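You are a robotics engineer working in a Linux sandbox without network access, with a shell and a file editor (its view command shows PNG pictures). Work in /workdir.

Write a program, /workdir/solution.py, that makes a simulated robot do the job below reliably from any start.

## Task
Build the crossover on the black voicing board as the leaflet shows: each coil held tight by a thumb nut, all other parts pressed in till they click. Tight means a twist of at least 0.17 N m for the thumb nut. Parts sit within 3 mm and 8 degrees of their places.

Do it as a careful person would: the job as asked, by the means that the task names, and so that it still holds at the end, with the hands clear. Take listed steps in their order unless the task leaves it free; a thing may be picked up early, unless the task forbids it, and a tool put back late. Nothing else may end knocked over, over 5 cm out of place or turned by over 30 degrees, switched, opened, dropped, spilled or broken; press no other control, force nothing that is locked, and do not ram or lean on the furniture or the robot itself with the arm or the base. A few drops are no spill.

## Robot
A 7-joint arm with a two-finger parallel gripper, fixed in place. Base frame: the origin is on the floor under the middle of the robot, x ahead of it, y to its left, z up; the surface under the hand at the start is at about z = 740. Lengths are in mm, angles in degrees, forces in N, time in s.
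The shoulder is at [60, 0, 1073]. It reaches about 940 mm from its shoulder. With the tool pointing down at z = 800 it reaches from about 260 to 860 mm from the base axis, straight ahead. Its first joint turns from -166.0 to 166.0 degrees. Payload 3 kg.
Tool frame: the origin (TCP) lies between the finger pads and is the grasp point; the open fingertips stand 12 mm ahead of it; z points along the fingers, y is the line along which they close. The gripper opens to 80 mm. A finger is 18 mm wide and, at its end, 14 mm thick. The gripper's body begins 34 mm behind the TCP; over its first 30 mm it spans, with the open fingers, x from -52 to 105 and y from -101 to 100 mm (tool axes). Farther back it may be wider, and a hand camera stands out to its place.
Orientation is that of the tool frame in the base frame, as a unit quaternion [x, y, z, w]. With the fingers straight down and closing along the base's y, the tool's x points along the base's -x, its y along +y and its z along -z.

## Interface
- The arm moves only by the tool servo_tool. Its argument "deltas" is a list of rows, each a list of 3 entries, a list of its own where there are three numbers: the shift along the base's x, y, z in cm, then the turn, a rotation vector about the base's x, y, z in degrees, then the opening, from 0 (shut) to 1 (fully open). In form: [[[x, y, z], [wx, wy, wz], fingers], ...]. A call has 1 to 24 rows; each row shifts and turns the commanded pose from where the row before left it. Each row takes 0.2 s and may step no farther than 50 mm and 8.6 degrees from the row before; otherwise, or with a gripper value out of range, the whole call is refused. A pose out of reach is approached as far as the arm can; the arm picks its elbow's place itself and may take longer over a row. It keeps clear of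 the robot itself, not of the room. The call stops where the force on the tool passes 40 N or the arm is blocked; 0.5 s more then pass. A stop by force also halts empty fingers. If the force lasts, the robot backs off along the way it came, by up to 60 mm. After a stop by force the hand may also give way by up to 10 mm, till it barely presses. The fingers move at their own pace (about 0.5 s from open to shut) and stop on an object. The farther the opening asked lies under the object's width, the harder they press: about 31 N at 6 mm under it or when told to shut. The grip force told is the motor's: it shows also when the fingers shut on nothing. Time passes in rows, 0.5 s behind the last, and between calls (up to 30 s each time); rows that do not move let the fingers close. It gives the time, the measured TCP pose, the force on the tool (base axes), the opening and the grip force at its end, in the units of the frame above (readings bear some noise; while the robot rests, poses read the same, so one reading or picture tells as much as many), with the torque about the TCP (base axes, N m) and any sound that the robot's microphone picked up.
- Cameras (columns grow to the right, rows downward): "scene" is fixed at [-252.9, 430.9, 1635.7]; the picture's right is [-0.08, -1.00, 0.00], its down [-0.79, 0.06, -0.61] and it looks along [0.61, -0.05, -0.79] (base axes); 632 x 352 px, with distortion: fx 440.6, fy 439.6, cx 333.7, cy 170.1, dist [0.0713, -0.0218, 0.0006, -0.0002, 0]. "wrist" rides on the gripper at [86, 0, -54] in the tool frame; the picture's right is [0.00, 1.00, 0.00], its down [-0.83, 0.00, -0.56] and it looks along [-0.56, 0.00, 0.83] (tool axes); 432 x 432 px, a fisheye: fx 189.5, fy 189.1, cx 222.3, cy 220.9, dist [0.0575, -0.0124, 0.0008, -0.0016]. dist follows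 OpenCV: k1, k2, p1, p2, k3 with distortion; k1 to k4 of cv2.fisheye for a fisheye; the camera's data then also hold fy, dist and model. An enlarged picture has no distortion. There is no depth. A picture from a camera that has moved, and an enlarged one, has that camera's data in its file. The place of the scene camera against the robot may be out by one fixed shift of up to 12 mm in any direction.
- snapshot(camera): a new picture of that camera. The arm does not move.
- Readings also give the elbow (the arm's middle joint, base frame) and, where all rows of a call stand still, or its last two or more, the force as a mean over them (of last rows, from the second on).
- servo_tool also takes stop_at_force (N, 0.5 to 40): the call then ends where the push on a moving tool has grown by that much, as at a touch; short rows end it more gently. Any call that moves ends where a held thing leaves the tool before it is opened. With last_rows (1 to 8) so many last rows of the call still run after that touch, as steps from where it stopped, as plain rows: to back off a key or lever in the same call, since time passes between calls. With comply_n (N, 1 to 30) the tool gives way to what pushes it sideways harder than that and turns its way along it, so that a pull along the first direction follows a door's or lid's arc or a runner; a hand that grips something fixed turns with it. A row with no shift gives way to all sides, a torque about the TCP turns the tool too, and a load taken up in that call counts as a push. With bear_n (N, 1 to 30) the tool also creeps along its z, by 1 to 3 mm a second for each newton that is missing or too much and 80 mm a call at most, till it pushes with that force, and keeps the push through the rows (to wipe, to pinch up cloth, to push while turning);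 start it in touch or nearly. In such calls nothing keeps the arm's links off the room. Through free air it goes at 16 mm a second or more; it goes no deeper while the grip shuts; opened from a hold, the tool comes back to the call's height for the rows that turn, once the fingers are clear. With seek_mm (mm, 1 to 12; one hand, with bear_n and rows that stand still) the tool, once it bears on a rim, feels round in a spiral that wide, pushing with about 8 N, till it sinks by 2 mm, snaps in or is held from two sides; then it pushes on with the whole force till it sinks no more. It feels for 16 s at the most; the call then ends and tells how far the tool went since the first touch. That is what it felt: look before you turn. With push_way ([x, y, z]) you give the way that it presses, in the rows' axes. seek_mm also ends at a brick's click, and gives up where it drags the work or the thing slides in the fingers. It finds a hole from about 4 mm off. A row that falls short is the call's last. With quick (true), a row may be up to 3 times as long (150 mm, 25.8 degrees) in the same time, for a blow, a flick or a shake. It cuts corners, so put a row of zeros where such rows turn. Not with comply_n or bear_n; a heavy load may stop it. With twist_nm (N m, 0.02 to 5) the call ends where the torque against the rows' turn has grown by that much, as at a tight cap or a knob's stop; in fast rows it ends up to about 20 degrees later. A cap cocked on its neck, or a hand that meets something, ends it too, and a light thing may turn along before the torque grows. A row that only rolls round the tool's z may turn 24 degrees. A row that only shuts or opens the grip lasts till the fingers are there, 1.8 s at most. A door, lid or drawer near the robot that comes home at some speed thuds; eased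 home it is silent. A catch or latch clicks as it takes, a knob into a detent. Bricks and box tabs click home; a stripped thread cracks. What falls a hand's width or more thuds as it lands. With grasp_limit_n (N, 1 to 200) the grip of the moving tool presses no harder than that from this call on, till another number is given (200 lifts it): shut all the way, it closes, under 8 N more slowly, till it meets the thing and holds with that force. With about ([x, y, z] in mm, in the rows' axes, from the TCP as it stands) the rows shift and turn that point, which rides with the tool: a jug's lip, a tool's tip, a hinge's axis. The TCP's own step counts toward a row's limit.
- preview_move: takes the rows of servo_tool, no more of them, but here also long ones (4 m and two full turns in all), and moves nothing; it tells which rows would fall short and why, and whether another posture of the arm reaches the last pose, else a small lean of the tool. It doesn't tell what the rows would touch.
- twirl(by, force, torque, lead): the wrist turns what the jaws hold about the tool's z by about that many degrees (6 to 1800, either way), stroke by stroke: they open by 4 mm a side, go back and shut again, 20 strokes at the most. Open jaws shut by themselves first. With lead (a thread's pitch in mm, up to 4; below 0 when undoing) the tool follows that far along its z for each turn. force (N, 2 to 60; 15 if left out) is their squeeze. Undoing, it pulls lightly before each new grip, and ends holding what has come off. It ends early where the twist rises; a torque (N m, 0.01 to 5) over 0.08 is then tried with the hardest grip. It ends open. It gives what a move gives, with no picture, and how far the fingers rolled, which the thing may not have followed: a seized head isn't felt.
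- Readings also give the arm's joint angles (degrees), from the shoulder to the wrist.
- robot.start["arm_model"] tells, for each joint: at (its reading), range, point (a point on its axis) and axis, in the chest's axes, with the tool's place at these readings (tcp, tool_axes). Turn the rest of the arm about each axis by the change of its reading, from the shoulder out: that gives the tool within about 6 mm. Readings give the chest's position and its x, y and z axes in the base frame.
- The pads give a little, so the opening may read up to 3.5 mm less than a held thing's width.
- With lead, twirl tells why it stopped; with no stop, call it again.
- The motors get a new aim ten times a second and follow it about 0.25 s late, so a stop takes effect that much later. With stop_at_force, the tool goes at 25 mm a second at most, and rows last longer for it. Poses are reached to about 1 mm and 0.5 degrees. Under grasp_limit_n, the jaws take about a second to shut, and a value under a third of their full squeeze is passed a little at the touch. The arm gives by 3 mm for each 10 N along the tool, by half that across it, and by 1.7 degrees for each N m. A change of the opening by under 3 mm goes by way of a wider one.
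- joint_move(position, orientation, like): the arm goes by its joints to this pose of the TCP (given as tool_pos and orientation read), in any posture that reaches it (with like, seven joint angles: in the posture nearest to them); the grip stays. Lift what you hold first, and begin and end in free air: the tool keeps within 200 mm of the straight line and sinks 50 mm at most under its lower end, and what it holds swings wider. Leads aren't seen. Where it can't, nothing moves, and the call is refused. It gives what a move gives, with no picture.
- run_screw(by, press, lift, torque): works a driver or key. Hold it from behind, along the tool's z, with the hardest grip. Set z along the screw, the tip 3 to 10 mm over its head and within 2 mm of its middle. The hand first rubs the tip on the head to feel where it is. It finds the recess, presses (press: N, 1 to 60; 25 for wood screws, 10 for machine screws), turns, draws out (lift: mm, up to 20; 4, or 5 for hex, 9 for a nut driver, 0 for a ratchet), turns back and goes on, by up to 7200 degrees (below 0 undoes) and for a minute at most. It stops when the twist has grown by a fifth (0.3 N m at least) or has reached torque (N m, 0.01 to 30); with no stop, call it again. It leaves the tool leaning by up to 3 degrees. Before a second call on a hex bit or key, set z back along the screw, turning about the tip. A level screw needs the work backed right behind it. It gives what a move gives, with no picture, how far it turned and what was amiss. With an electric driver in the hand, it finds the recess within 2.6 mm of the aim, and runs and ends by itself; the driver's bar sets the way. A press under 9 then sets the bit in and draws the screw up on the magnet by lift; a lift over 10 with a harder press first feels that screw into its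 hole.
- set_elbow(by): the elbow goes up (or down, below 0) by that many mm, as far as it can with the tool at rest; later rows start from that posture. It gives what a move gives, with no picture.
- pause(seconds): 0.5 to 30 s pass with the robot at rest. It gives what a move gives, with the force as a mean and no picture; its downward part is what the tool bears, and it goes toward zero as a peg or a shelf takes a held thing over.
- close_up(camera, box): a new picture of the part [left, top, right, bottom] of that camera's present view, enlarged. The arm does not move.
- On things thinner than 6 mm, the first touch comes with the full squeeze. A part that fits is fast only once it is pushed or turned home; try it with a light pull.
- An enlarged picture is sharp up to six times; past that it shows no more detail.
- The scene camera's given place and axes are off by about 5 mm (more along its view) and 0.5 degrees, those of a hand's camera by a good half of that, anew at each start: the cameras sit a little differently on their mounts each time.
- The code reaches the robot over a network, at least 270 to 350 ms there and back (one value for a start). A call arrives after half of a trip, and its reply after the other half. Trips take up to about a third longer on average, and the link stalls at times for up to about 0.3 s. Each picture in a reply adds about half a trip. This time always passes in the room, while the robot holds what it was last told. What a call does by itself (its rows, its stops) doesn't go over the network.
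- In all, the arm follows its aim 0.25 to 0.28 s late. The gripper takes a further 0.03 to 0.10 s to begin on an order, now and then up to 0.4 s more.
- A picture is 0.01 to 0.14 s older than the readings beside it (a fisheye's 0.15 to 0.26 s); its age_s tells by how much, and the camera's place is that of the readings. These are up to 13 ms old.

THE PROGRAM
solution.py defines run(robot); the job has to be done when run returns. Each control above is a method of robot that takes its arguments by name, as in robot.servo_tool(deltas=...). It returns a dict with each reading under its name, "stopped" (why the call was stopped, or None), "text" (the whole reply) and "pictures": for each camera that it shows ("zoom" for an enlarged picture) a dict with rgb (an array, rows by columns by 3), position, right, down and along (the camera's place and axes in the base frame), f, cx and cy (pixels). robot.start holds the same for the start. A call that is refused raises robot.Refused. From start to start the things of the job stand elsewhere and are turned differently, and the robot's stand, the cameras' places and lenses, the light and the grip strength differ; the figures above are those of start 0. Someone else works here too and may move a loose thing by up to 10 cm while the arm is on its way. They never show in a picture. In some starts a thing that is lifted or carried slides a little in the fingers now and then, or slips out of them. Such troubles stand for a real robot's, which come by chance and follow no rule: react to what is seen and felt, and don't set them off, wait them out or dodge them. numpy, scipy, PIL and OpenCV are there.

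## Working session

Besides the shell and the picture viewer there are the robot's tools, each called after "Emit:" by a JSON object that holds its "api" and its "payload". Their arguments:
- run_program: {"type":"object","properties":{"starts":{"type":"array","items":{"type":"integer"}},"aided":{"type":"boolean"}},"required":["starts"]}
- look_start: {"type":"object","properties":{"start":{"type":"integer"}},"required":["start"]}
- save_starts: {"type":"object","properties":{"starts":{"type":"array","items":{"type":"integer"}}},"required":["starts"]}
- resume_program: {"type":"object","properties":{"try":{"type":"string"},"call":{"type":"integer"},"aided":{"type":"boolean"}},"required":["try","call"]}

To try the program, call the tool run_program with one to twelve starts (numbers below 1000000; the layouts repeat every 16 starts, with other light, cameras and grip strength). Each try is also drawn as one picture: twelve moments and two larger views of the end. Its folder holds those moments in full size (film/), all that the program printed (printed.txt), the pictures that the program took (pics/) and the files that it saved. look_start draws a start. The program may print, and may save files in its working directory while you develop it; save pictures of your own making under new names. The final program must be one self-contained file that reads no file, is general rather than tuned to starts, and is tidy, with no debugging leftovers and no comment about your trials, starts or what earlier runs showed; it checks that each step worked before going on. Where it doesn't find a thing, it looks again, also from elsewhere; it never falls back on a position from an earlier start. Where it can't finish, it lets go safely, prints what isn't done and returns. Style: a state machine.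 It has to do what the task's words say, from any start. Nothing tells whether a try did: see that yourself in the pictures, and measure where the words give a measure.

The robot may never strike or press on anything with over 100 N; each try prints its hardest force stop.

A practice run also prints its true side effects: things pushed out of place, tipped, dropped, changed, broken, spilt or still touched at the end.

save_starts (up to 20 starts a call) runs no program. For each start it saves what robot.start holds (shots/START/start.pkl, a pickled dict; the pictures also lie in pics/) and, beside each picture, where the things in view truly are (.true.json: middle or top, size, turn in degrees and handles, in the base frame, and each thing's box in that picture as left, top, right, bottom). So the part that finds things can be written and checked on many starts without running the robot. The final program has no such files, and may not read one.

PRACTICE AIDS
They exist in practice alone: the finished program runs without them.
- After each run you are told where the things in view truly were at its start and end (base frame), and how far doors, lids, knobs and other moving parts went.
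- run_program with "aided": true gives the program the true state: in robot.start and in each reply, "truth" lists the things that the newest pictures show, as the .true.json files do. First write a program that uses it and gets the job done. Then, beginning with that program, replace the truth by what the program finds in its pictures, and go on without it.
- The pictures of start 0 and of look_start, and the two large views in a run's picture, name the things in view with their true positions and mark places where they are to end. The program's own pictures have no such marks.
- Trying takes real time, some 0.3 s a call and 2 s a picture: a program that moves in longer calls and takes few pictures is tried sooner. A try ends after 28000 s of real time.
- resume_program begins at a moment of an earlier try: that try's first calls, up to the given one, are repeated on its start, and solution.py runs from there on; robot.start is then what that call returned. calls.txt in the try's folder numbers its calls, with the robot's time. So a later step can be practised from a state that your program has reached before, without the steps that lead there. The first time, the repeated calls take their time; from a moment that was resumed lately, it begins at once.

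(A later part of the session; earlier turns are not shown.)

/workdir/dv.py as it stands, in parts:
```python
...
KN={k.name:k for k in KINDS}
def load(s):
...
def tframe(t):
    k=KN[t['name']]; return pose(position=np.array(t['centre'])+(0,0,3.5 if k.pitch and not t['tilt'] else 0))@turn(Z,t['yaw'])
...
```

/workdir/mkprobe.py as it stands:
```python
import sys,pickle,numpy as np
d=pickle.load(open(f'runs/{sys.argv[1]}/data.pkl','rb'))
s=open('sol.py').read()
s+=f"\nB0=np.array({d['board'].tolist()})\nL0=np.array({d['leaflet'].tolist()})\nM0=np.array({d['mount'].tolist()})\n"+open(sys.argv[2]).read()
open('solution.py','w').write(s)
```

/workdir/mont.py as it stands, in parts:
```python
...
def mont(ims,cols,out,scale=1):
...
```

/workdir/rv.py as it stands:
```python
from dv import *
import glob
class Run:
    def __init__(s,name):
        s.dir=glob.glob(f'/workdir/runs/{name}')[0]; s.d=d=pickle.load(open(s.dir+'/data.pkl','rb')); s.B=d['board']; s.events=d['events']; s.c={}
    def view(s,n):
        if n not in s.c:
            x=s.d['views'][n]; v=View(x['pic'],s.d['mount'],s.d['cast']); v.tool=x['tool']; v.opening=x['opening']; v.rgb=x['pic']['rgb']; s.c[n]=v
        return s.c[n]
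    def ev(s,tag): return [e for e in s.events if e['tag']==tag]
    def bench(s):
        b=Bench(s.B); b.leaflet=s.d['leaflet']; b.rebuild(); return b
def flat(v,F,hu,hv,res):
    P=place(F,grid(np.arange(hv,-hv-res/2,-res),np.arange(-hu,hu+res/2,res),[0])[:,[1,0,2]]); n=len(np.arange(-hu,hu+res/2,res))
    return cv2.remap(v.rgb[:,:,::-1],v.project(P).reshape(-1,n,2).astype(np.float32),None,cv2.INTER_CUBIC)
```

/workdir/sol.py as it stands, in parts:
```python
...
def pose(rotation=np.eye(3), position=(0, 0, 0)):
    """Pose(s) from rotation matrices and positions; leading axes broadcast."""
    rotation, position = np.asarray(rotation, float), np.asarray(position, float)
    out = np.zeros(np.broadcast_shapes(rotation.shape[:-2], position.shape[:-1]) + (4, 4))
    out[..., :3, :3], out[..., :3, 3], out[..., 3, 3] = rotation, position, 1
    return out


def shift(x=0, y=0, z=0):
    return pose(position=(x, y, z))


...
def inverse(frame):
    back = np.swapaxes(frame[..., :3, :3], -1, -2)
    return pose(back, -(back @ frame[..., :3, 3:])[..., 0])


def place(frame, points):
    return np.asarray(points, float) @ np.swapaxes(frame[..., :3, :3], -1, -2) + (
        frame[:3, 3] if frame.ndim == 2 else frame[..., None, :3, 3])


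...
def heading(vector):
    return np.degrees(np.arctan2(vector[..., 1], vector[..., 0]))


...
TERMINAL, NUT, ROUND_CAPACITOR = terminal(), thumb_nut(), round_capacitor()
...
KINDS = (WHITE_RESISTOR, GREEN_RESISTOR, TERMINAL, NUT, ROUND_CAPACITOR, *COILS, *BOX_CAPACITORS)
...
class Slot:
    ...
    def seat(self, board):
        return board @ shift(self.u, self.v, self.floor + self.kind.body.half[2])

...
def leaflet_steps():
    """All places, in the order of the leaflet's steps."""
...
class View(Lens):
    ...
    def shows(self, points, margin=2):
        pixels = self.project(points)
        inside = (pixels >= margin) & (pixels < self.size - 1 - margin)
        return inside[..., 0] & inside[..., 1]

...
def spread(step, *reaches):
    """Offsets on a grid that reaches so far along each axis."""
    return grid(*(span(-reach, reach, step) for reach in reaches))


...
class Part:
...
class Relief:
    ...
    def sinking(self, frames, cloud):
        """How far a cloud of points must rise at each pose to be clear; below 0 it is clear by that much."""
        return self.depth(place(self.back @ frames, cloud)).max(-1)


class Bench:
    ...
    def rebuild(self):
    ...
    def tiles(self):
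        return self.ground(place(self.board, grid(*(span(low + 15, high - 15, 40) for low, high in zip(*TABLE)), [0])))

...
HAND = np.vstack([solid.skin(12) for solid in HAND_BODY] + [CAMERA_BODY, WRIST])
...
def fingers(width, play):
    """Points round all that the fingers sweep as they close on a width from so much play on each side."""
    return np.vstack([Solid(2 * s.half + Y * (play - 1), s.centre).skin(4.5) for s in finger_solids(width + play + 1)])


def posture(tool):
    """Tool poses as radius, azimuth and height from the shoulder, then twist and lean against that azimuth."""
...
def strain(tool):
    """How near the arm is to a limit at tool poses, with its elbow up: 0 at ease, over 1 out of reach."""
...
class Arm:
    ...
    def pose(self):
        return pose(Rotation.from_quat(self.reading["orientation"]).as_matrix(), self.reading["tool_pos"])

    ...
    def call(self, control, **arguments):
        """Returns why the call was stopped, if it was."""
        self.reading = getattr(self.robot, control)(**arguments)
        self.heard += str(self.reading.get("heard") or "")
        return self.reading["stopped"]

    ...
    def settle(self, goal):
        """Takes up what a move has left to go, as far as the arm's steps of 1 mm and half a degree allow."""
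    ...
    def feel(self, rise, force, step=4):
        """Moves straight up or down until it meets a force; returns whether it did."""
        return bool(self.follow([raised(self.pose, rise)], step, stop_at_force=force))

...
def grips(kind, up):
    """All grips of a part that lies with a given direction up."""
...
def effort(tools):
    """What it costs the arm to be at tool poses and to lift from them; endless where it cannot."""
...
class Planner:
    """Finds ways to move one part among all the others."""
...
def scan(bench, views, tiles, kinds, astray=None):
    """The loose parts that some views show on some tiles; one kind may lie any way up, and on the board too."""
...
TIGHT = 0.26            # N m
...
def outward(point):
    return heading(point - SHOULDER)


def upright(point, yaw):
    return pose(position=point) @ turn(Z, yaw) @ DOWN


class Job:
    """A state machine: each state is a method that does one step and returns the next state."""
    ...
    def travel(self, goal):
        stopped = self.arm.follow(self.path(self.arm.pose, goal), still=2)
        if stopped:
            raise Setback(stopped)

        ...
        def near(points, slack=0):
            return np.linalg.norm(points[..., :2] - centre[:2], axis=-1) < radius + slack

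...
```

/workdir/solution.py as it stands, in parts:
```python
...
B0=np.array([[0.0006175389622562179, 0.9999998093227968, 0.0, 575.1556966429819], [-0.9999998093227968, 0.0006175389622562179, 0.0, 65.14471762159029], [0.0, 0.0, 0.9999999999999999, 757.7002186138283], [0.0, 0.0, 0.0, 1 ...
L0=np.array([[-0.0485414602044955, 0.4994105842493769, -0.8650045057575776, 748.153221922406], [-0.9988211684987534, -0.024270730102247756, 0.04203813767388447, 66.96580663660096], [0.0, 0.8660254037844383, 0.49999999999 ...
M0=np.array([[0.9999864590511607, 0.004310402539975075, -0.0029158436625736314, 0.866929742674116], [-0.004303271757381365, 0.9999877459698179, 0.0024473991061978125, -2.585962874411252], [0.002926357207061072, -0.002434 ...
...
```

```bash
cd /workdir; grep -v '^      servo' runs/022_start10/log.txt | cut -c1-200 | grep -v "^    scan\|^    check\|^    w \|^    hand" | sed -n '/^IN: the/,$p' | head -40; cat > t1.py <<'E'
from rv import *
r=Run('022_start1'); b=r.bench()
e=r.ev('locate')[-1]
ims=[r.view(n).rgb[:,:,::-1] for n in e['views']]
r2=Run('022_start10'); e2=r2.ev('locate')[-1]
ims+=[r2.view(n).rgb[:,:,::-1] for n in e2['views']]
mont(ims,4,'tmp/a.png',0.8)
for r in (r,r2):
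    print([(n,(inverse(r.B)@f)[:3,3].round(),s) for n,f,_,s in r.d['parts'] if not s])
E
python3 t1.py
```

```text
IN: the terminal block is in place
> inspect t=683
    locate terminal block 0.66 [193.69  79.28  -6.  ] yaw -145.1 tilt 0.0 [ 265.69 -518.17  751.62] 0s
    locate terminal block 0.65 [193.7   79.28  -6.  ] yaw -145.2 tilt 0.0 [ 265.68 -518.17  751.62] 0s
> make_room t=710
> inspect t=710
    locate terminal block 0.62 [193.65  79.28  -6.  ] yaw -144.7 tilt 0.0 [ 265.71 -518.13  751.62] 0s
> make_room t=751
make_room: there is no way to take the terminal block
> recover t=751
> look_around t=770
> inspect t=789
    locate terminal block 0.67 [193.58  79.31  -6.  ] yaw -145.4 tilt 0.0 [ 265.79 -518.1   751.62] 0s
> make_room t=825
make_room: there is no way to take the terminal block
> recover t=825
> look_around t=851
> inspect t=871
    locate terminal block 0.51 [193.56  79.3   -6.  ] yaw -144.3 tilt 0.0 [ 265.79 -518.09  751.62] 0s
    locate terminal block 0.37 [191.69  81.84  -3.31] yaw -56.6 tilt 90.2 [ 268.91 -518.56  754.31] 19s
> make_room t=902
> inspect t=902
    locate terminal block 0.67 [193.58  79.39  -6.  ] yaw -145.4 tilt 0.0 [ 265.85 -518.17  751.62] 0s
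> make_room t=953
make_room: there is no way to take the terminal block
> recover t=953
> look_around t=967
> inspect t=983
    locate terminal block 0.51 [193.68  79.53  -6.  ] yaw -144.5 tilt 0.0 [ 265.87 -518.33  751.62] 0s
    locate terminal block 0.41 [191.67  82.81  -5.03] yaw -146.5 tilt 22.1 [ 269.61 -519.23  752.59] 10s
> make_room t=1003
> inspect t=1003
    locate terminal block 0.65 [193.63  79.39  -6.  ] yaw -145.6 tilt 0.0 [ 265.81 -518.2   751.62] 0s
> make_room t=1050
make_room: there is no way to take the terminal block
> recover t=1050
> look_around t=1064
> inspect t=1082
    locate terminal block 0.52 [193.64  79.25  -6.  ] yaw -144.4 tilt 0.0 [ 265.71 -518.11  751.62] 0s
    locate terminal block 0.36 [193.58  79.35  -5.68] yaw 64.0 tilt 92.4 [ 265.82 -518.14  751.94] 10s
[('terminal block', array([276., 154.,  -6.]), None), ('blue capacitor', array([312.,  75.,  10.]), None), ('red capacitor', array([243.,  75.,  13.]), None), ('yellow capacitor', array([310.,  22.,   8.]), None), ('thumb nut', array([-207.,  -91.,  -11.]), None), ('orange coil', array([-215.,   24.,   -7.]), None), ('cream coil', array([-364.,   83.,   -5.]), None), ('round capacitor', array([241., -33.,  16.]), None), ('terminal block', array([ 406., -120.,   -6.]), None), ('terminal block', array([ 102., -132.,   -6.]), None), ('round capacitor', array([320., -41.,   9.]), None), ('thumb nut', array([-257., -115.,  -11.]), None)]
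[('terminal block', array([194.,  79.,  -6.]), None), ('blue capacitor', array([313.,  74.,  10.]), None), ('yellow capacitor', array([311.,  22.,   8.]), None), ('round capacitor', array([240.,  22.,  16.]), None), ('round capacitor', array([172., -58.,  -6.]), None), ('thumb nut', array([-289.,  -92.,  -11.]), None), ('orange coil', array([-283.,   19.,   -7.]), None), ('thumb nut', array([-223., -164.,  -11.]), None), ('thumb nut', array([-202.,  -55.,  -11.]), None), ('cream coil', array([-389.,  111.,   -5.]), None), ('grey coil', array([-314.,   94.,   -8.]), None), ('red capacitor', array([ 365., -130.,    3.]), None)]
```

View /workdir/tmp/a.png

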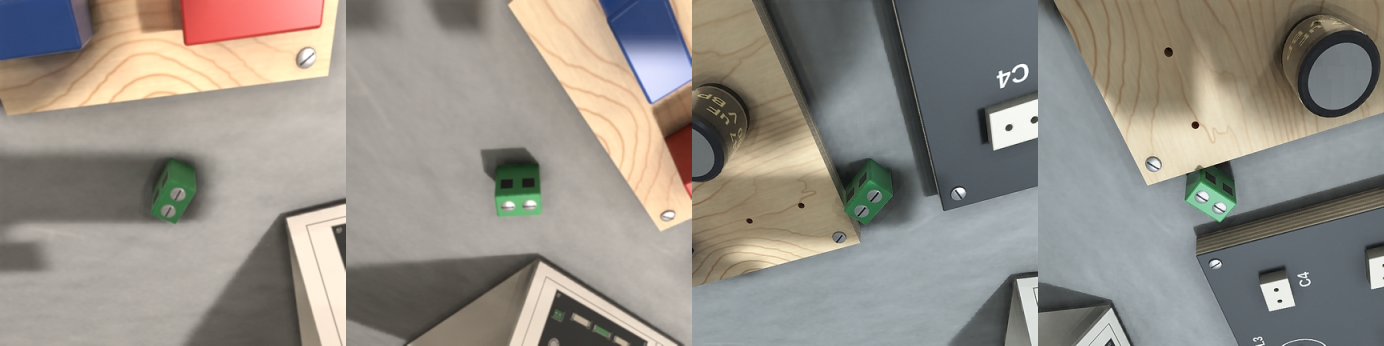

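```bash
cd /workdir; cat t_plan.py; ls shots/1 shots/1/pics; python3 - <<'E'
import json,glob
for s in (0,1,10):
    for f in sorted(glob.glob(f'/workdir/shots/{s}/pics/*scene.true.json')):
        d=json.load(open(f)); d=d if isinstance(d,list) else d.get('things',d)
        print(s,[(t['name'][:5],t['centre']) for t in d if 'term' in t['name']])
E
```

```text
from dv import *
for s in map(int,sys.argv[1:]):
    d,B=load(s); bench=Bench(B); bench.leaflet=pickle.load(open(f'tmp/leaf{s}.pkl','rb'))[0]; bench.rebuild()
    for t in d['things']:
        if 'round' not in t['name']: bench.parts.append(Part(KN[t['name']],tframe(t)))
    out=[]
    for slot in leaflet_steps()[:15]:
        ps=bench.loose(slot.kind)
        if not ps: out.append(slot.name+' none'); continue
        p=ps[0]; t0=time.time(); P=Planner(bench,p); w=next(P.ways(p.frame,slot.seats(B)),None)
        if w is None: out.append(f'{slot.name} FAIL {time.time()-t0:.1f}')
        else:
            g=inverse(w.grip)[:3,3]; a,b=p.frame@w.grip,w.goal@w.grip
            out.append(f'{slot.name} w{w.width:.0f} l{angle(a[:3,2],-Z):.0f} o{g[0]:.0f},{g[2]:.0f} p{(P.opening(a,w.width)-w.width)/2:.0f}{(P.opening(b,w.width)-w.width)/2:.0f} {time.time()-t0:.1f}s')
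        p.frame=slot.seat(B); p.slot=slot
    print(s,' | '.join(out))
    R=bench.relief(); print('  twirl',[round(float(R.sinking(raised(sl.seat(B),8)@turn(Z,np.arange(0,360,5))@DOWN,HAND).max()),1) for sl in leaflet_steps()[9:12]],
       [round(float(R.widened(12).sinking(raised(sl.seat(B),8)@turn(Z,np.arange(0,360,5))@DOWN,HAND).max()),1) for sl in leaflet_steps()[9:12]])
shots/1:
pics
start.pkl

shots/1/pics:
000_scene.json
000_scene.png
000_scene.true.json
000_wrist.json
000_wrist.png
000_wrist.true.json
0 [('termi', [623.0, 78.0, 752.0]), ('termi', [451.0, 222.0, 752.0]), ('termi', [498.0, 83.0, 752.0])]
1 [('termi', [410.0, 358.0, 752.0]), ('termi', [635.0, 151.0, 752.0]), ('termi', [735.0, 437.0, 752.0])]
10 [('termi', [227.0, -222.0, 752.0]), ('termi', [230.0, -699.0, 752.0]), ('termi', [266.0, -518.0, 752.0])]
```

```bash
cd /workdir; cat > mklay.py <<'E'
from rv import *
import json
L={}
for s in range(16):
    if s<4:
        r=Run(f'022_start{s}'); B=r.B; leaf=r.d['leaflet']
        ps=[Part(KN[n],f,sc) for n,f,sc in r.ev('scan')[0]['parts'] if sc>.22]
        views=[r.view(n) for n in r.ev('scan')[0]['views']]
    else:
        d,B=load(s+16); leaf=pickle.load(open(f'tmp/leaf{s+16}.pkl','rb'))[0]
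        views=[x['view'] for x in d['data'] if x['tag']=='survey']
        b=Bench(B); b.leaflet=leaf; b.rebuild()
        for v in views: v.behind_fingers=lambda p: np.zeros(p.shape[:-1],bool)
        ps=[p for p in scan(b,views,b.tiles(),[ROUND_CAPACITOR]) if p.score>.22][:2]
        ps+=[Part(KN[t['name']],tframe(t)) for t in d['things'] if 'round' not in t['name']]
    L[s]=dict(board=B,leaflet=leaf,parts=[(p.kind.name,p.frame) for p in ps])
    print(s,len(ps),[( (inverse(B)@p.frame)[:3,3].round().tolist(),round(p.frame[2,2],2)) for p in ps if p.kind is ROUND_CAPACITOR], [ (p.kind.name[:3],round(p.frame[2,2],2)) for p in ps if p.frame[2,2]<.99 and p.kind is not ROUND_CAPACITOR])
pickle.dump(L,open('tmp/layouts.pkl','wb'))
E
time python3 mklay.py
```

```text
0 18 [([267.0, -35.0, 9.0], np.float64(0.0)), ([240.0, 22.0, 16.0], np.float64(1.0))] []
1 18 [([241.0, -33.0, 16.0], np.float64(1.0)), ([320.0, -41.0, 9.0], np.float64(0.0))] []
2 18 [([240.0, -34.0, 16.0], np.float64(1.0)), ([212.0, 48.0, 9.0], np.float64(0.0))] []
3 20 [([216.0, -112.0, -6.0], np.float64(0.0)), ([255.0, 52.0, 9.0], np.float64(0.0))] []
4 17 [([267.0, 9.0, 9.0], np.float64(0.0)), ([327.0, -44.0, 9.0], np.float64(0.0))] []
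5 17 [([241.0, -33.0, 16.0], np.float64(1.0)), ([275.0, 5.0, 9.0], np.float64(0.0))] []
6 16 [([253.0, 47.0, 9.0], np.float64(0.0))] []
7 16 [([242.0, 22.0, 16.0], np.float64(1.0))] []
8 17 [([300.0, -46.0, 9.0], np.float64(0.0)), ([241.0, 22.0, 16.0], np.float64(1.0))] []
9 16 [([242.0, 21.0, 16.0], np.float64(1.0))] []
10 17 [([179.0, -58.0, -6.0], np.float64(0.0)), ([240.0, 22.0, 16.0], np.float64(1.0))] []
11 17 [([291.0, 3.0, 9.0], np.float64(0.0)), ([279.0, -39.0, 9.0], np.float64(0.0))] []
12 16 [([267.0, 11.0, 9.0], np.float64(0.0))] []
13 17 [([266.0, 6.0, 9.0], np.float64(0.0)), ([264.0, -36.0, 9.0], np.float64(0.0))] []
14 17 [([309.0, -33.0, 9.0], np.float64(0.0)), ([348.0, -82.0, 1.0], np.float64(-1.0))] []
15 16 [([364.0, -20.0, -6.0], np.float64(0.0))] []
real	0m32.265s
user	0m29.904s
sys	0m0.997s
```

```bash
cd /workdir; cat > t2.py <<'E'
from rv import *
ims=[]
for s in range(16):
    if s<4:
        r=Run(f'022_start{s}'); B=r.B; views=[r.view(n) for n in r.ev('scan')[0]['views']]
    else:
        d,B=load(s+16); views=[x['view'] for x in d['data'] if x['tag']=='survey']
    F=B@shift(290,-20,0); P=place(F,spread(20,140,130,0))
    v=max(views,key=lambda v:v.shows(P).mean())
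    im=flat(v,F,140,130,0.8); cv2.putText(im,str(s),(3,18),0,.7,(0,0,255),2); ims.append(im)
mont(ims,4,'tmp/a.png',1)
E
python3 t2.py
```

```text
(no output)
```

View /workdir/tmp/a.png

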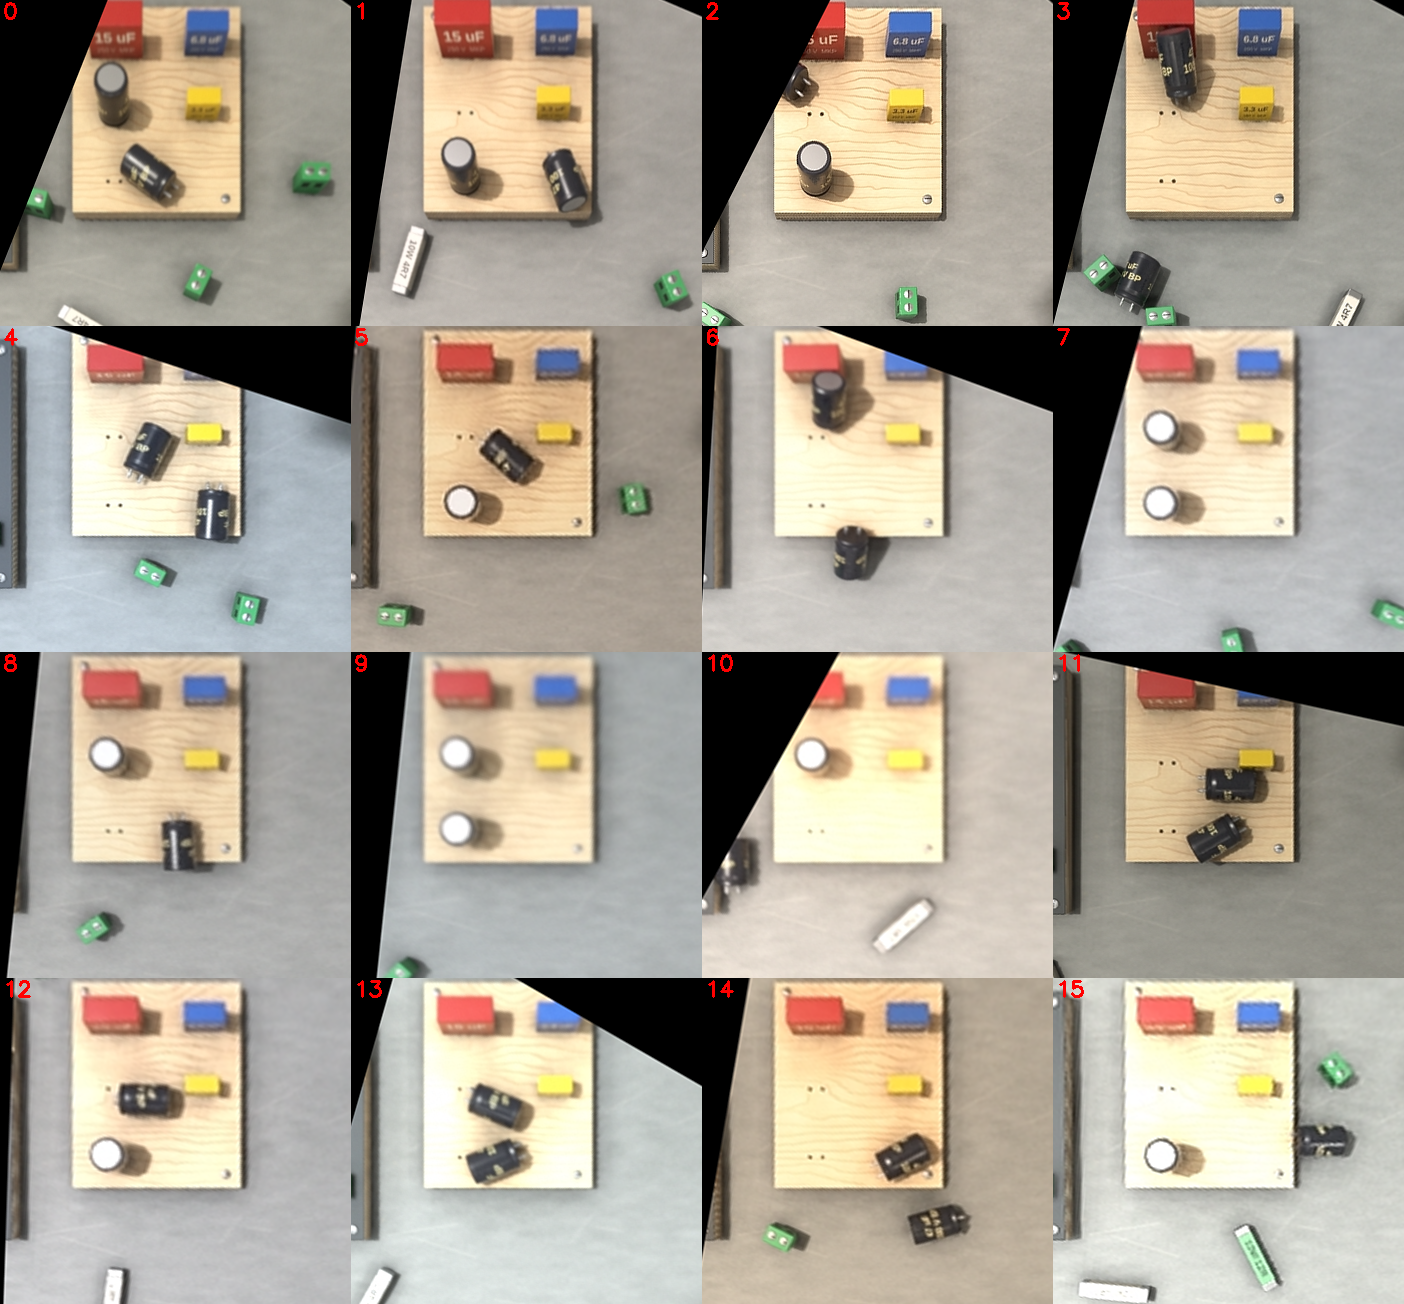

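```bash
cd /workdir; cat > lay.py <<'E'
from rv import *
LAY=pickle.load(open('/workdir/tmp/layouts.pkl','rb'))
def bench_of(s):
    L=LAY[s]; b=Bench(L['board']); b.leaflet=L['leaflet']; b.rebuild()
    for k in KINDS:
        n=sum(sl.kind is k for sl in leaflet_steps())
        b.parts+=[Part(k,f) for nm,f in L['parts'] if nm==k.name][:n]
    return b
def at(b,u,v): return min(b.parts,key=lambda p:np.linalg.norm((b.back@p.frame)[:2,3]-(u,v)))
E
cat > t3.py <<'E'
from lay import *
for s,u,v in ((1,276,154),(10,194,79)):
    b=bench_of(s); p=at(b,u,v); P=Planner(b,p); T=p.frame@P.grips
    e=effort(T); ok=np.isfinite(e)
    print(s,len(T),'effort ok',ok.sum())
    T,W=T[ok],P.widths[ok]
    f=np.array([P.tight.near.sinking(t,fingers(w,2.5)) for t,w in zip(T,W)]); h=P.tight.far.sinking(T,HAND)
    print(' fingers ok',(f<-1.6).sum(),'hand ok',(h<-2.5).sum(),'both',((f<-1.6)&(h<-2.5)).sum())
    for i in np.argsort(np.maximum(f+1.6,h+2.5))[:6]: print('  ',W[i],f[i].round(1),h[i].round(1),inverse(P.grips[ok][i])[:3,3],posture(T[i]),strain(T[i]).round(2))
E
python3 t3.py
```

```text
1 11054 effort ok 1006
 fingers ok 579 hand ok 4 both 4
   22.0 -10.4 -4.6 [-0. -0. 14.] [ 802.27   32.53 -308.44   70.47   21.21   -7.52] 0.97
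   22.0 -10.4 -4.6 [-0. -0. 14.] [ 802.27   32.53 -308.44 -109.53   21.21   -7.52] 0.97
   22.0 -8.6 -2.7 [-0. -0. 12.] [ 802.53   32.58 -310.28   70.42   21.2    -7.54] 0.98
   22.0 -8.6 -2.7 [ 0. -0. 12.] [ 802.53   32.58 -310.28 -109.58   21.2    -7.54] 0.98
   22.0 -11.2 -2.4 [-4. -0. 14.] [ 802.88   32.65 -307.25 -109.65   28.26  -10.09] 0.93
   22.0 -11.2 -2.4 [ 4. -0. 14.] [ 802.88   32.65 -307.25   70.35   28.26  -10.09] 0.93
10 11054 effort ok 2385
 fingers ok 0 hand ok 284 both 0
   14.0 1.2 -6.8 [ 4. -0. 14.] [ 554.06  -68.1  -307.    148.1     0.     -0.  ] 0.0
   14.0 1.2 -6.8 [-0. -0. 14.] [ 557.46  -68.31 -307.    148.31    0.     -0.  ] 0.0
   14.0 1.2 -6.8 [-4. -0. 14.] [ 554.06  -68.1  -307.    -31.9     0.     -0.  ] 0.0
   14.0 1.2 -6.8 [-0. -0. 14.] [ 557.46  -68.31 -307.    -31.69    0.     -0.  ] 0.0
   22.0 1.2 -13.3 [-0. -0. 14.] [ 557.46  -68.31 -307.     58.31    0.     -0.  ] 0.0
   14.0 1.3 -6.9 [-4. -0. 14.] [ 559.28  -68.43 -306.6   148.43   -3.93   -6.39] 0.0
```

```bash
cd /workdir; echo; grep -n -B22 -A16 "does not get tight" runs/022_start6/log.txt | cut -c1-210; echo; grep -n -B6 -A6 "40 N\|passed\|blocked" runs/022_start5/log.txt | cut -c1-220 | head -40
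```

```text
173-      servo 1 [-0.18  0.09  6.3 ] [-0.07  0.34 -0.05] F [-0.03, 0.36, -0.13] w 34.3   
174-      servo 5 [255.4 571.1 840.6] F [0.2, -1.1, -0.8] w 34.3   
175-> tighten t=695
176-      servo 22 [255.1 570.6 825.1] F [-0.08, 0.29, 0.18] w 36.3   
177-      servo 2 [256.3 570.1 824.9] F [0.2, 0.7, -0.4] w 36.3   
178-      servo 2 [256.9 571.7 825. ] F [1.0, 0.4, -0.4] w 36.3   
179-      servo 2 [255.5 571.8 825.3] F [0.2, -0.2, -0.5] w 36.3   
180-      servo 2 [255.5 571.5 824.5] F [0.3, 0.9, 0.8] w 36.3   
181-      servo 6 [255.2 571.1 803.5] F [-0.4, -1.2, -0.2] w 36.3   
182-      servo 2 [256.  571.6 803.5] F [0.5, -0.7, -0.7] w 36.3   
183-      twirl 0 [255.7 571.5 802. ] F [-0.22, -0.01, -0.14] w 39.2  720.0 
184-      twirl 0 [256.2 570.9 800.8] F [0.0, -0.12, -0.03] w 37.9  720.0 
185-      servo 2 [256.2 570.8 799.7] F [0.0, 0.0, 0.7] w 37.9   
186-      twirl 0 [255.8 571.9 798.5] F [-0.24, 0.01, 0.41] w 37.9  720.0 
187-      servo 2 [255.5 571.3 799.6] F [0.0, 0.3, 0.1] w 37.9   
188-      twirl 0 [256.8 570.9 798.7] F [-0.07, -0.26, 0.26] w 37.7  686.0 
189-      servo 2 [255.9 571.  799.9] F [0.4, 0.0, -0.2] w 37.7   
190-      twirl 0 [255.9 571.2 799.5] F [-0.03, -0.04, -0.17] w 38.3  720.0 
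191-      twirl 0 [256.3 571.3 799.5] F [-0.06, 0.0, -0.13] w 38.1  720.0 
192-      twirl 0 [255.9 571.3 800.7] F [0.03, 0.15, -0.11] w 38.1  720.0 
193-      servo 1 [255.9 571.2 800.7] F [-0.06, 0.2, -0.05] w 35.9   
194-      servo 5 [256.3 571.7 835.6] F [-0.4, -0.5, -1.4] w 35.9   
195:tighten: the thumb nut does not get tight
196-> recover t=1124
197-> tighten t=1124
198-      servo 22 [256.  571.3 825.1] F [-0.26, 0.15, 0.51] w 35.9   
199-      servo 6 [255.9 572.4 803.6] F [-0.6, 0.3, 0.7] w 35.9   
200-      servo 2 [255.5 570.7 803.5] F [0.1, 0.0, 0.9] w 35.9   
201-      twirl 0 [257.3 570.9 803.4] F [-0.12, -0.41, 0.43] w 38.1  720.0 
202-      servo 2 [255.9 571.3 802.1] F [0.4, -0.4, -0.5] w 38.1   
203-      twirl 0 [256.4 570.8 801.6] F [-0.04, -0.54, 0.07] w 38.1  720.0 
204-      servo 2 [256.3 570.4 799.4] F [0.1, 0.3, -0.2] w 38.1   
205-      servo 2 [255.8 571.5 799.6] F [0.5, 0.5, -0.6] w 38.1   
206-      twirl 0 [256.  571.2 798.5] F [0.02, -0.09, 0.02] w 38.1  720.0 
207-      servo 2 [255.9 571.2 799.4] F [-0.3, -0.2, -0.4] w 38.1   
208-      servo 2 [255.8 571.1 799.5] F [0.3, 0.5, -0.3] w 38.1   
209-      twirl 0 [255.6 571.4 799.2] F [0.1, -0.25, -0.11] w 38.1  720.0 
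210-      twirl 0 [256.9 571.  798.4] F [-0.23, -0.05, 0.07] w 37.7  666.0 
211-      servo 2 [255.7 571.4 799.7] F [0.9, 0.2, 0.6] w 37.7   

59-      servo 14 [ 0.1  -0.56 15.6 ] [-0.51 -0.25  0.05] F [-0.3, -0.18, -0.21] w 55.4   
60-      servo 2 [-0.7   0.04 18.5 ] [-0.51 -0.25  0.05] F [0.1, -0.7, 0.3] w 55.4   
61-      servo 2 [-0.7  -0.16 16.1 ] [-0.51 -0.25  0.05] F [-0.3, 0.1, 0.3] w 55.4   
62-      servo 2 [ 0.   -0.86 17.3 ] [-0.43 -0.17  0.06] F [-0.6, 0.6, -0.3] w 55.4   
63-      servo 2 [ 0.   -0.86 17.2 ] [-0.51 -0.25  0.05] F [-0.7, -0.9, 0.4] w 55.4   
64-      servo 3 [ 0.4  -0.56  5.5 ] [-0.43 -0.17  0.06] F [-0.3, 0.4, -0.8] w 55.4   
65:      servo 5 [ 0.6  -0.76  0.1 ] [-0.51 -0.25  0.05] F [-0.3, 0.0, -0.5] w 55.4   row 5: the force on the tool passed its limit at 40 N (the readings are from after the sto
66-      servo 1 [ 0.6  -0.56  0.2 ] [-0.51 -0.25  0.05] F [0.11, -0.03, -0.03] w 66.3   
67-      servo 5 [394.  431.6 790.7] F [-0.1, 0.7, 0.0] w 66.3   
68-> inspect t=288
69-    scan [28, 29] white r 0.43, thumb n 0.40, white r 0.14 1s
70-    locate white resistor 0.47 [-319.78 -180.8   -12.  ] yaw 89.8 tilt 0.0 [393.46 434.63 745.68] 0s
71-    way fit 12.0 [-0. -0.  8.] [ 547.82   52.5  -319.32  -52.65    0.     -0.  ] [ 448.85    5.5  -297.32   84.58    0.     -0.  ] 1s
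```

```bash
cd /workdir; for s in 0 1 2 3 4 5 6 7 8 9 10 11; do head -600 runs/022_start$s/log.txt | awk -v s=$s '/^    hand/{h=$0} /has slid/{print s, $2,$3, h; f=1} f&&/bear_n/{print "        ->", $5,$6,$7,$8,$9,$10,$11,$12; f=0}' ; done | cut -c1-150; for s in 0 2 11; do grep -B3 -A6 "is in sight" runs/022_start$s/log.txt | grep -v servo | cut -c1-330 | head -9; done
```

```text
0 white resistor     hand 20 0.52 [0.17 0.   1.1 ] [0. 1. 0.]
        -> [ 0.04 -0.16 1.2 ] [-0.23 0.03 0.
0 thumb nut     hand 61 0.57 [-0.59  0.   -0.81] [0. 1. 0.]
        -> [ 0.06 -0.15 0.6 ] [ 0.47 -0.66
0 yellow capacitor     hand 97 0.69 [0.61 0.   0.79] [0. 0. 0.]
        -> [-1.11 -0.01 0.86] [ 0.57 0.19 -0.22] F
3 round capacitor     hand 90 0.67 [-4.43 -0.    2.38] [-0.  0.  0.]
        -> [ 0.54 2.17 -2.73] [-0.2 0.8 0.53] F
3 round capacitor     hand 100 0.52 [0. 0. 0.] [ 0. -7.  0.]
        -> [-1.16 -1.6 1.1 ] [ 0.08 -0.02 -0.46]
5 white resistor     hand 30 0.44 [ 0.2  0.5 -1.4] [-0.  1.  0.]
        -> [ 0.02 -0.39 1.31] [-0.14 -0.32 -0.16] F
5 blue capacitor     hand 74 0.62 [-1.39  0.5  -0.26] [ 0.  1. -0.]
        -> [-0.54 -0.28 0.2 ] [-0.03 -0.32 -0.08] F
6 round capacitor     hand 86 0.68 [-4.12  0.    3.68] [0. 2. 0.]
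        -> [-0.47 0.43 0.59] [ 0.45 -0.3 1.31] F
7 terminal block     hand 32 0.64 [-0.89 -0.   -1.21] [-0. -1. -0.]
        -> [0.11 0.25 0.1 ] [-0. 0.16 0.08] F
8 orange coil     hand 48 0.58 [-0.15  0.   -1.11] [0. 0. 0.]
        -> [0.86 0.19 0.91] [ 0. -0. 0.36] F
10 green resistor     hand 28 0.48 [-1.51  0.5   0.47] [-0.  1. -0.]
        -> [-1.56 -0.25 -0.29] [-0.79 0.47 -0.02] F [0.49,
11 terminal block     hand 32 0.62 [-0.61  0.    1.69] [0. 0. 0.]
        -> [ 0.32 -0.28 0. ] [-0.1 -0.1 0.18]
11 blue capacitor     hand 80 0.62 [-0.96 -0.5  -0.58] [ 0.  1. -0.]
        -> [-0.59 0.69 1.4 ] [-0.43 0.13 0.05] F
11 round capacitor     hand 94 0.61 [ 2.58 -0.    2.42] [-0.  1.  0.]
        -> [ 0.18 -2.3 2.62] [ 0.18 -0.14 2.36]
    check 66 0.74 0.0
L2: the thumb nut is in place
choose: no thumb nut is in sight
> recover t=1592
> survey t=1599
    scan [67, 68, 69, 70, 71, 72, 73, 74] thumb n 0.70, thumb n 0.69, red cap 0.69, blue ca 0.67, yellow  0.64, thumb n 0.53, round c 0.49, round c 0.39, yellow  0.36 10s
> inspect t=1698
    scan [75, 76] thumb n 0.79 1s
    locate thumb nut 0.77 [-159.51 -185.41  -11.  ] yaw 47.4 tilt 0.0 [117.   363.64 746.7 ] 0s
    check 25 0.58 1.0
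R2: the green resistor is in place
choose: no white resistor is in sight
> recover t=248
> survey t=251
    scan [26, 27, 28, 29, 30, 31, 32, 33] thumb n 0.82, orange  0.76, thumb n 0.71, blue ca 0.68, thumb n 0.68, red cap 0.65, termina 0.63, yellow  0.62, cream c 0.62, round c 0.61, termina 0.60, grey co 0.58, round c 0.51, termina 0.50, white r 0.33, yellow  0.26, white r 0.26, white r 0.21, orange  0.16, cream c 0.16, white r 
> inspect t=295
    scan [34, 35] white r 0.34, white r 0.15 1s
    locate white resistor 0.25 [-112.97 -175.8   -12.71] yaw -145.2 tilt 1.2 [191.83 301.04 745.06] 13s
    check 49 0.74 1.0
L2: the orange coil is in place
choose: no grey coil is in sight
> recover t=526
> survey t=530
    scan [50, 51, 52, 53, 54, 55, 56, 57] thumb n 0.81, thumb n 0.69, red cap 0.68, thumb n 0.68, blue ca 0.61, round c 0.58, grey co 0.57, round c 0.44, yellow  0.40, grey co 0.33, yellow  0.22, grey co 0.18, grey co 0.17, grey co 0.15 14s
> inspect t=574
    scan [58, 59] grey co 0.51 2s
    locate grey coil 0.49 [-346.98 -164.18   -8.5 ] yaw 42.7 tilt 0.0 [ 34.46 688.6  748.79] 0s
```

```bash
cd /workdir; for s in 0 3 5 6 8 11; do echo "== $s"; grep "twirl\|nut is in\|not get" runs/022_start$s/log.txt | sed -E 's/.*twirl 0 \[.* ([0-9.]+) *\] F.* w ([0-9.]+) +([0-9.]+) ?(.{0,12}).*/\1:\3:\4/' | tr '\n' ' ' | sed 's/: the thumb nut is in place/\n/g'; done; sed -n '160,172p;211,222p' runs/022_start6/log.txt | cut -c1-230; for s in 0 3 5 6 11; do grep -h "^    check" runs/022_start$s/log.txt | awk '{printf "%s/%s ",$3,$4}'; echo; done
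```

```text
== 0
800.8:720.0: 801.:720.0: 798.7:720.0: 799.3:235.0:the twist at L1
 798.:720.0: 795.8:720.0: 793.6:720.0: 797.7:717.0: 795.8:371.0:the twist at L2
 choose: no thumb nut is in sight 795.5:720.0: 793.5:720.0: 789.9:720.0: 793.4:45.0:the twist at L3
 == 3
801.3:720.0: 800.8:720.0: 796.7:720.0: 798.4:720.0: 799.:720.0: 798.7:720.0: 799.5:70.0:the twist at L1
 798.2:720.0: 795.4:720.0: 793.6:720.0: 795.7:596.0:the twist at L2
 794.2:720.0: 792.1:720.0: 790.5:720.0: 792.1:585.0:the twist at L3
 == 5
802.1:720.0: 800.8:720.0: 797.3:720.0: 799.4:433.0:the twist at L1
 796.7:720.0: 796.6:720.0: 793.:720.0: 796.5:453.0:the twist at L2
 795.9:720.0: 793.4:720.0: 790.5:720.0: 792.7:267.0:the twist at L3
 == 6
802.:720.0: 800.8:720.0: 798.5:720.0: 798.7:686.0: 799.5:720.0: 799.5:720.0: 800.7:720.0: tighten: the thumb nut does not get tight 803.4:720.0: 801.6:720.0: 798.5:720.0: 799.2:720.0: 798.4:666.0: 799.6:265.0:the twist at L1
 797.6:720.0: 795.6:720.0: 794.7:720.0: 795.6:296.0:the twist at L2
 794.4:720.0: 793.7:720.0: 792.4:720.0: 791.2:720.0: 792.4:720.0: 792.7:292.0:the twist at L3
 == 8
== 11
801.7:720.0: 800.2:720.0: 796.8:720.0: 799.2:619.0:the twist at L1
 797.7:720.0: 795.5:720.0: 793.9:720.0: 794.5:720.0: 796.1:403.0:the twist at L2
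 793.8:720.0: 792.1:720.0: 789.4:720.0: 792.3:720.0: 792.1:720.0: 791.8:720.0: 791.3:189.0:the twist at L3
       servo 5 [363.8 463.  806.7] F [-0.4, -1.0, 0.8] w 46.1   
    check 57 0.57 1.0
L3: the grey coil is in place
> inspect t=625
    scan [58, 59] thumb n 0.76 1s
    locate thumb nut 0.76 [-251.39 -100.49  -11.  ] yaw 48.9 tilt 0.0 [ 40.99 559.12 746.66] 0s
    way fit 24.3 [-0. -0.  8.] [ 559.45   91.95 -318.34    1.95    0.     -0.01] [ 603.8    71.07 -274.34  -56.09    0.     -0.  ] 1s
> pick t=642
    w 23.4 grip [-0.48 -0.    8.44]
    hand 60 0.53 [0. 0. 0.] [0. 0. 0.]
> insert t=682
      servo 4 [-0.11 -0.41 16.1 ] [ 0.1  -0.1  -0.05] F [0.6, -0.2, -1.0] w 23.4   
      servo 9 [-0.32 -0.2   6.2 ] [ 0.1  -0.1  -0.05] F [-0.4, 0.1, 0.1] w 23.6   row 7: FORCE; the commanded pose now lies on the row's line, as far along as the tool got
      servo 2 [255.7 571.4 799.7] F [0.9, 0.2, 0.6] w 37.7   
      twirl 0 [255.8 570.7 799.6] F [-0.01, 0.0, -0.05] w 37.7  265.0 the twist at the wrist rose to the torque asked for
      servo 1 [255.8 570.7 799.6] F [0.22, -0.33, 0.45] w 35.4   
      servo 5 [256.2 570.8 835.1] F [0.0, -0.5, 0.4] w 35.4   
    check 61 0.63 -1.0
L1: the thumb nut is in place
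> inspect t=1485
    scan [62, 63] thumb n 0.80 0s
    locate thumb nut 0.76 [-355.35 -163.31  -11.  ] yaw 43.5 tilt 0.0 [-76.94 588.25 746.66] 0s
    way fit 24.3 [-0. -0.  8.] [ 603.98  103.1  -318.34  -14.61   -0.     -0.  ] [ 572.17   63.59 -278.34  101.4     0.     -0.  ] 1s
> pick t=1504
    w 23.2 grip [0.06 0.   8.34]
0.50/1.0 0.58/2.0 0.55/0.5 0.49/0.0 0.52/0.5 0.46/0.5 0.58/0.0 0.68/0.5 0.55/0.0 0.60/-1.0 0.74/0.0 0.68/-1.0 0.82/1.0 0.73/2.0 0.78/0.5 0.55/-0.5 0.49/1.0 
0.52/0.5 0.58/0.5 0.54/1.5 0.55/1.0 0.53/0.5 0.47/0.5 0.51/0.0 0.67/0.5 0.55/0.5 0.59/-0.5 0.66/0.0 0.71/-0.5 0.80/0.5 0.68/1.0 0.76/0.0 0.38/11.0 0.52/2.0 
0.51/1.5 0.59/0.5 0.53/1.5 0.57/0.5 0.54/1.5 0.47/1.0 0.49/0.0 0.72/0.5 0.55/1.5 0.55/0.0 0.70/0.0 0.73/-0.5 0.78/0.0 0.73/0.5 0.76/1.5 0.56/0.5 0.50/1.5 
0.51/0.5 0.58/0.5 0.57/0.5 0.44/1.5 0.40/0.5 0.46/0.5 0.70/0.0 0.69/1.0 0.57/1.0 0.63/-1.0 0.67/0.5 0.65/-1.0 0.80/-0.5 0.73/0.0 0.76/1.0 0.58/-3.0 0.53/0.5 
0.52/0.5 0.57/0.5 0.53/0.5 0.55/0.0 0.48/0.5 0.51/0.0 0.44/-0.5 0.74/1.0 0.59/0.5 0.58/1.0 0.65/0.0 0.67/-0.5 0.77/0.0 0.70/0.0 0.76/-0.5 0.63/1.0 
```

```bash
cd /workdir; awk '$2>688 && $2<720' runs/022_start6/calls.txt | tr '\n' ';'; cat > tmp/p3.py <<'E'
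np.set_printoptions(precision=1, suppress=True, linewidth=200)
def run(robot):
    robot.start=robot.snapshot(camera='wrist')
    j=Job(robot); j.bench=b=Bench(B0); b.leaflet=L0; b.rebuild(); arm=j.arm; j.eyes.mount=M0
    slot=leaflet_steps()[9]; seat=slot.seat(B0); stud=seat[:3,3]+8*Z
    def say(tag,r=None):
        t=robot.snapshot(camera='wrist')['truth']; n=min([x for x in t if x['name']=='thumb nut'],key=lambda x:np.linalg.norm(x['centre']-stud))
        print(tag,(r or '')[:40],arm.reading['time_s'],arm.pose[:3,3]-stud,arm.reading.get('fingers rolled'),arm.reading.get('heard'),n['centre']-seat[:3,3],n['yaw'],n['tilt'],n.get('foot_top_z'))
    arm.opening=36
    over=upright(stud+26*Z,outward(stud)+45); j.travel(over); arm.settle(over); arm.feel(stud[2]+5-arm.height,6)
    arm.settle(upright(stud+5*Z,heading(arm.pose[:3,1])-90)); say('start')
    for i in range(6):
        say('tw',arm.call('twirl',by=(100,100,100,240,240,240)[i],force=15,torque=TIGHT,lead=1))
    print(arm.reading['text'][-500:])
E
python3 mkprobe.py 022_start6 tmp/p3.py
```

```text
285 689.9 s servo_tool;286 692.0 s servo_tool;287 695.0 s servo_tool;288 701.8 s servo_tool;289 704.0 s servo_tool;290 706.2 s servo_tool;291 708.5 s servo_tool;292 710.8 s servo_tool;293 713.8 s servo_tool;294 716.3 s servo_tool;
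```

Emit:
{"api": "resume_program", "payload": {"try": "022_start6", "call": 287, "aided": true}}

```text
start 6: the program crashed; ended at 695 s after 1 calls; force stops 0; side effects: none; picture: runs/026_start6/film.png
truly, at the start (base frame, mm): cream coil middle [87.0, 835.0, 753.0], turned -37.0 degrees; orange coil middle [184.0, 688.0, 751.0], turned -46.0 degrees; grey coil middle [97.0, 625.0, 749.0], turned 45.0 degrees; white resistor middle [15.0, 623.0, 746.0], turned 146.0 degrees; green resistor middle [0.0, 481.0, 746.0], turned -141.0 degrees; white resistor middle [188.0, 302.0, 746.0], turned -97.0 degrees; terminal block middle [250.0, 223.0, 752.0], turned 40.0 degrees; terminal block middle [419.0, 515.0, 752.0], turned -88.0 degrees; terminal block middle [488.0, 436.0, 752.0], turned -135.0 degrees; thumb nut middle [76.0, 481.0, 747.0], turned -46.0 degrees; thumb nut middle [41.0, 559.0, 747.0], turned 85.0 degrees; thumb nut middle [-77.0, 589.0, 747.0], turned 71.0 degrees; red capacitor middle [515.0, 334.0, 767.0], turned -44.0 degrees; blue capacitor middle [564.0, 284.0, 764.0], turned -45.0 degrees; yellow capacitor middle [525.0, 248.0, 762.0], turned -45.0 degrees; round capacitor middle [500.0, 304.0, 774.0], turned -54.0 degrees
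truly, at the end (base frame, mm): cream coil middle [256.0, 571.0, 771.0], turned 160.0 degrees; orange coil middle [315.0, 512.0, 769.0], turned -89.0 degrees; grey coil middle [97.0, 625.0, 749.0], turned 45.0 degrees; white resistor middle [293.0, 353.0, 768.0], turned 135.0 degrees; green resistor middle [243.0, 403.0, 768.0], turned -45.0 degrees; white resistor middle [194.0, 453.0, 769.0], turned -45.0 degrees; terminal block middle [158.0, 513.0, 770.0], turned -45.0 degrees; terminal block middle [346.0, 317.0, 771.0], turned -45.0 degrees; terminal block middle [192.0, 547.0, 770.0], turned -45.0 degrees; thumb nut middle [76.0, 481.0, 747.0], turned -46.0 degrees; thumb nut middle [41.0, 559.0, 747.0], turned 85.0 degrees; thumb nut middle [-77.0, 589.0, 747.0], turned 71.0 degrees; red capacitor middle [515.0, 334.0, 767.0], turned -44.0 degrees; blue capacitor middle [564.0, 284.0, 764.0], turned -45.0 degrees; yellow capacitor middle [525.0, 248.0, 762.0], turned -45.0 degrees; round capacitor middle [500.0, 304.0, 774.0], turned -54.0 degrees
Traceback (most recent call last):
  File "solution.py", line 1603, in run
    over=upright(stud+26*Z,outward(stud)+45); j.travel(over); arm.settle(over); arm.feel(stud[2]+5-arm.height,6)
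                                              ~~~~~~~~^^^^^^
  File "solution.py", line 1295, in travel
    stopped = self.arm.follow(self.path(self.arm.pose, goal), still=2)
                                        ^^^^^^^^^^^^^
  File "solution.py", line 942, in pose
    return pose(Rotation.from_quat(self.reading["orientation"]).as_matrix(), self.reading["tool_pos"])
                                   ~~~~~~~~~~~~^^^^^^^^^^^^^^^
KeyError: 'orientation'
```

```bash
cd /workdir; sed -i "s/j.eyes.mount=M0/j.eyes.mount=M0; arm.call('pause',seconds=0.5)/" tmp/p3.py; python3 mkprobe.py 022_start6 tmp/p3.py; ls runs/026_start6 runs/026_start6/film; tail -3 runs/026_start6/calls.txt; python3 -c "
import cv2; im=cv2.imread('/workdir/runs/026_start6/film.png'); print(im.shape)"
```

```text
runs/026_start6:
calls.txt
film
film.png
pics
printed.txt
solution.py

runs/026_start6/film:
00_0s.png
01_30s.png
02_54s.png
03_85s.png
04_124s.png
05_156s.png
06_200s.png
07_259s.png
08_344s.png
09_456s.png
10_565s.png
11_695s.png
286 691.3 s servo_tool
287 694.1 s servo_tool
288 694.4 s snapshot
(1000, 1280, 3)
```

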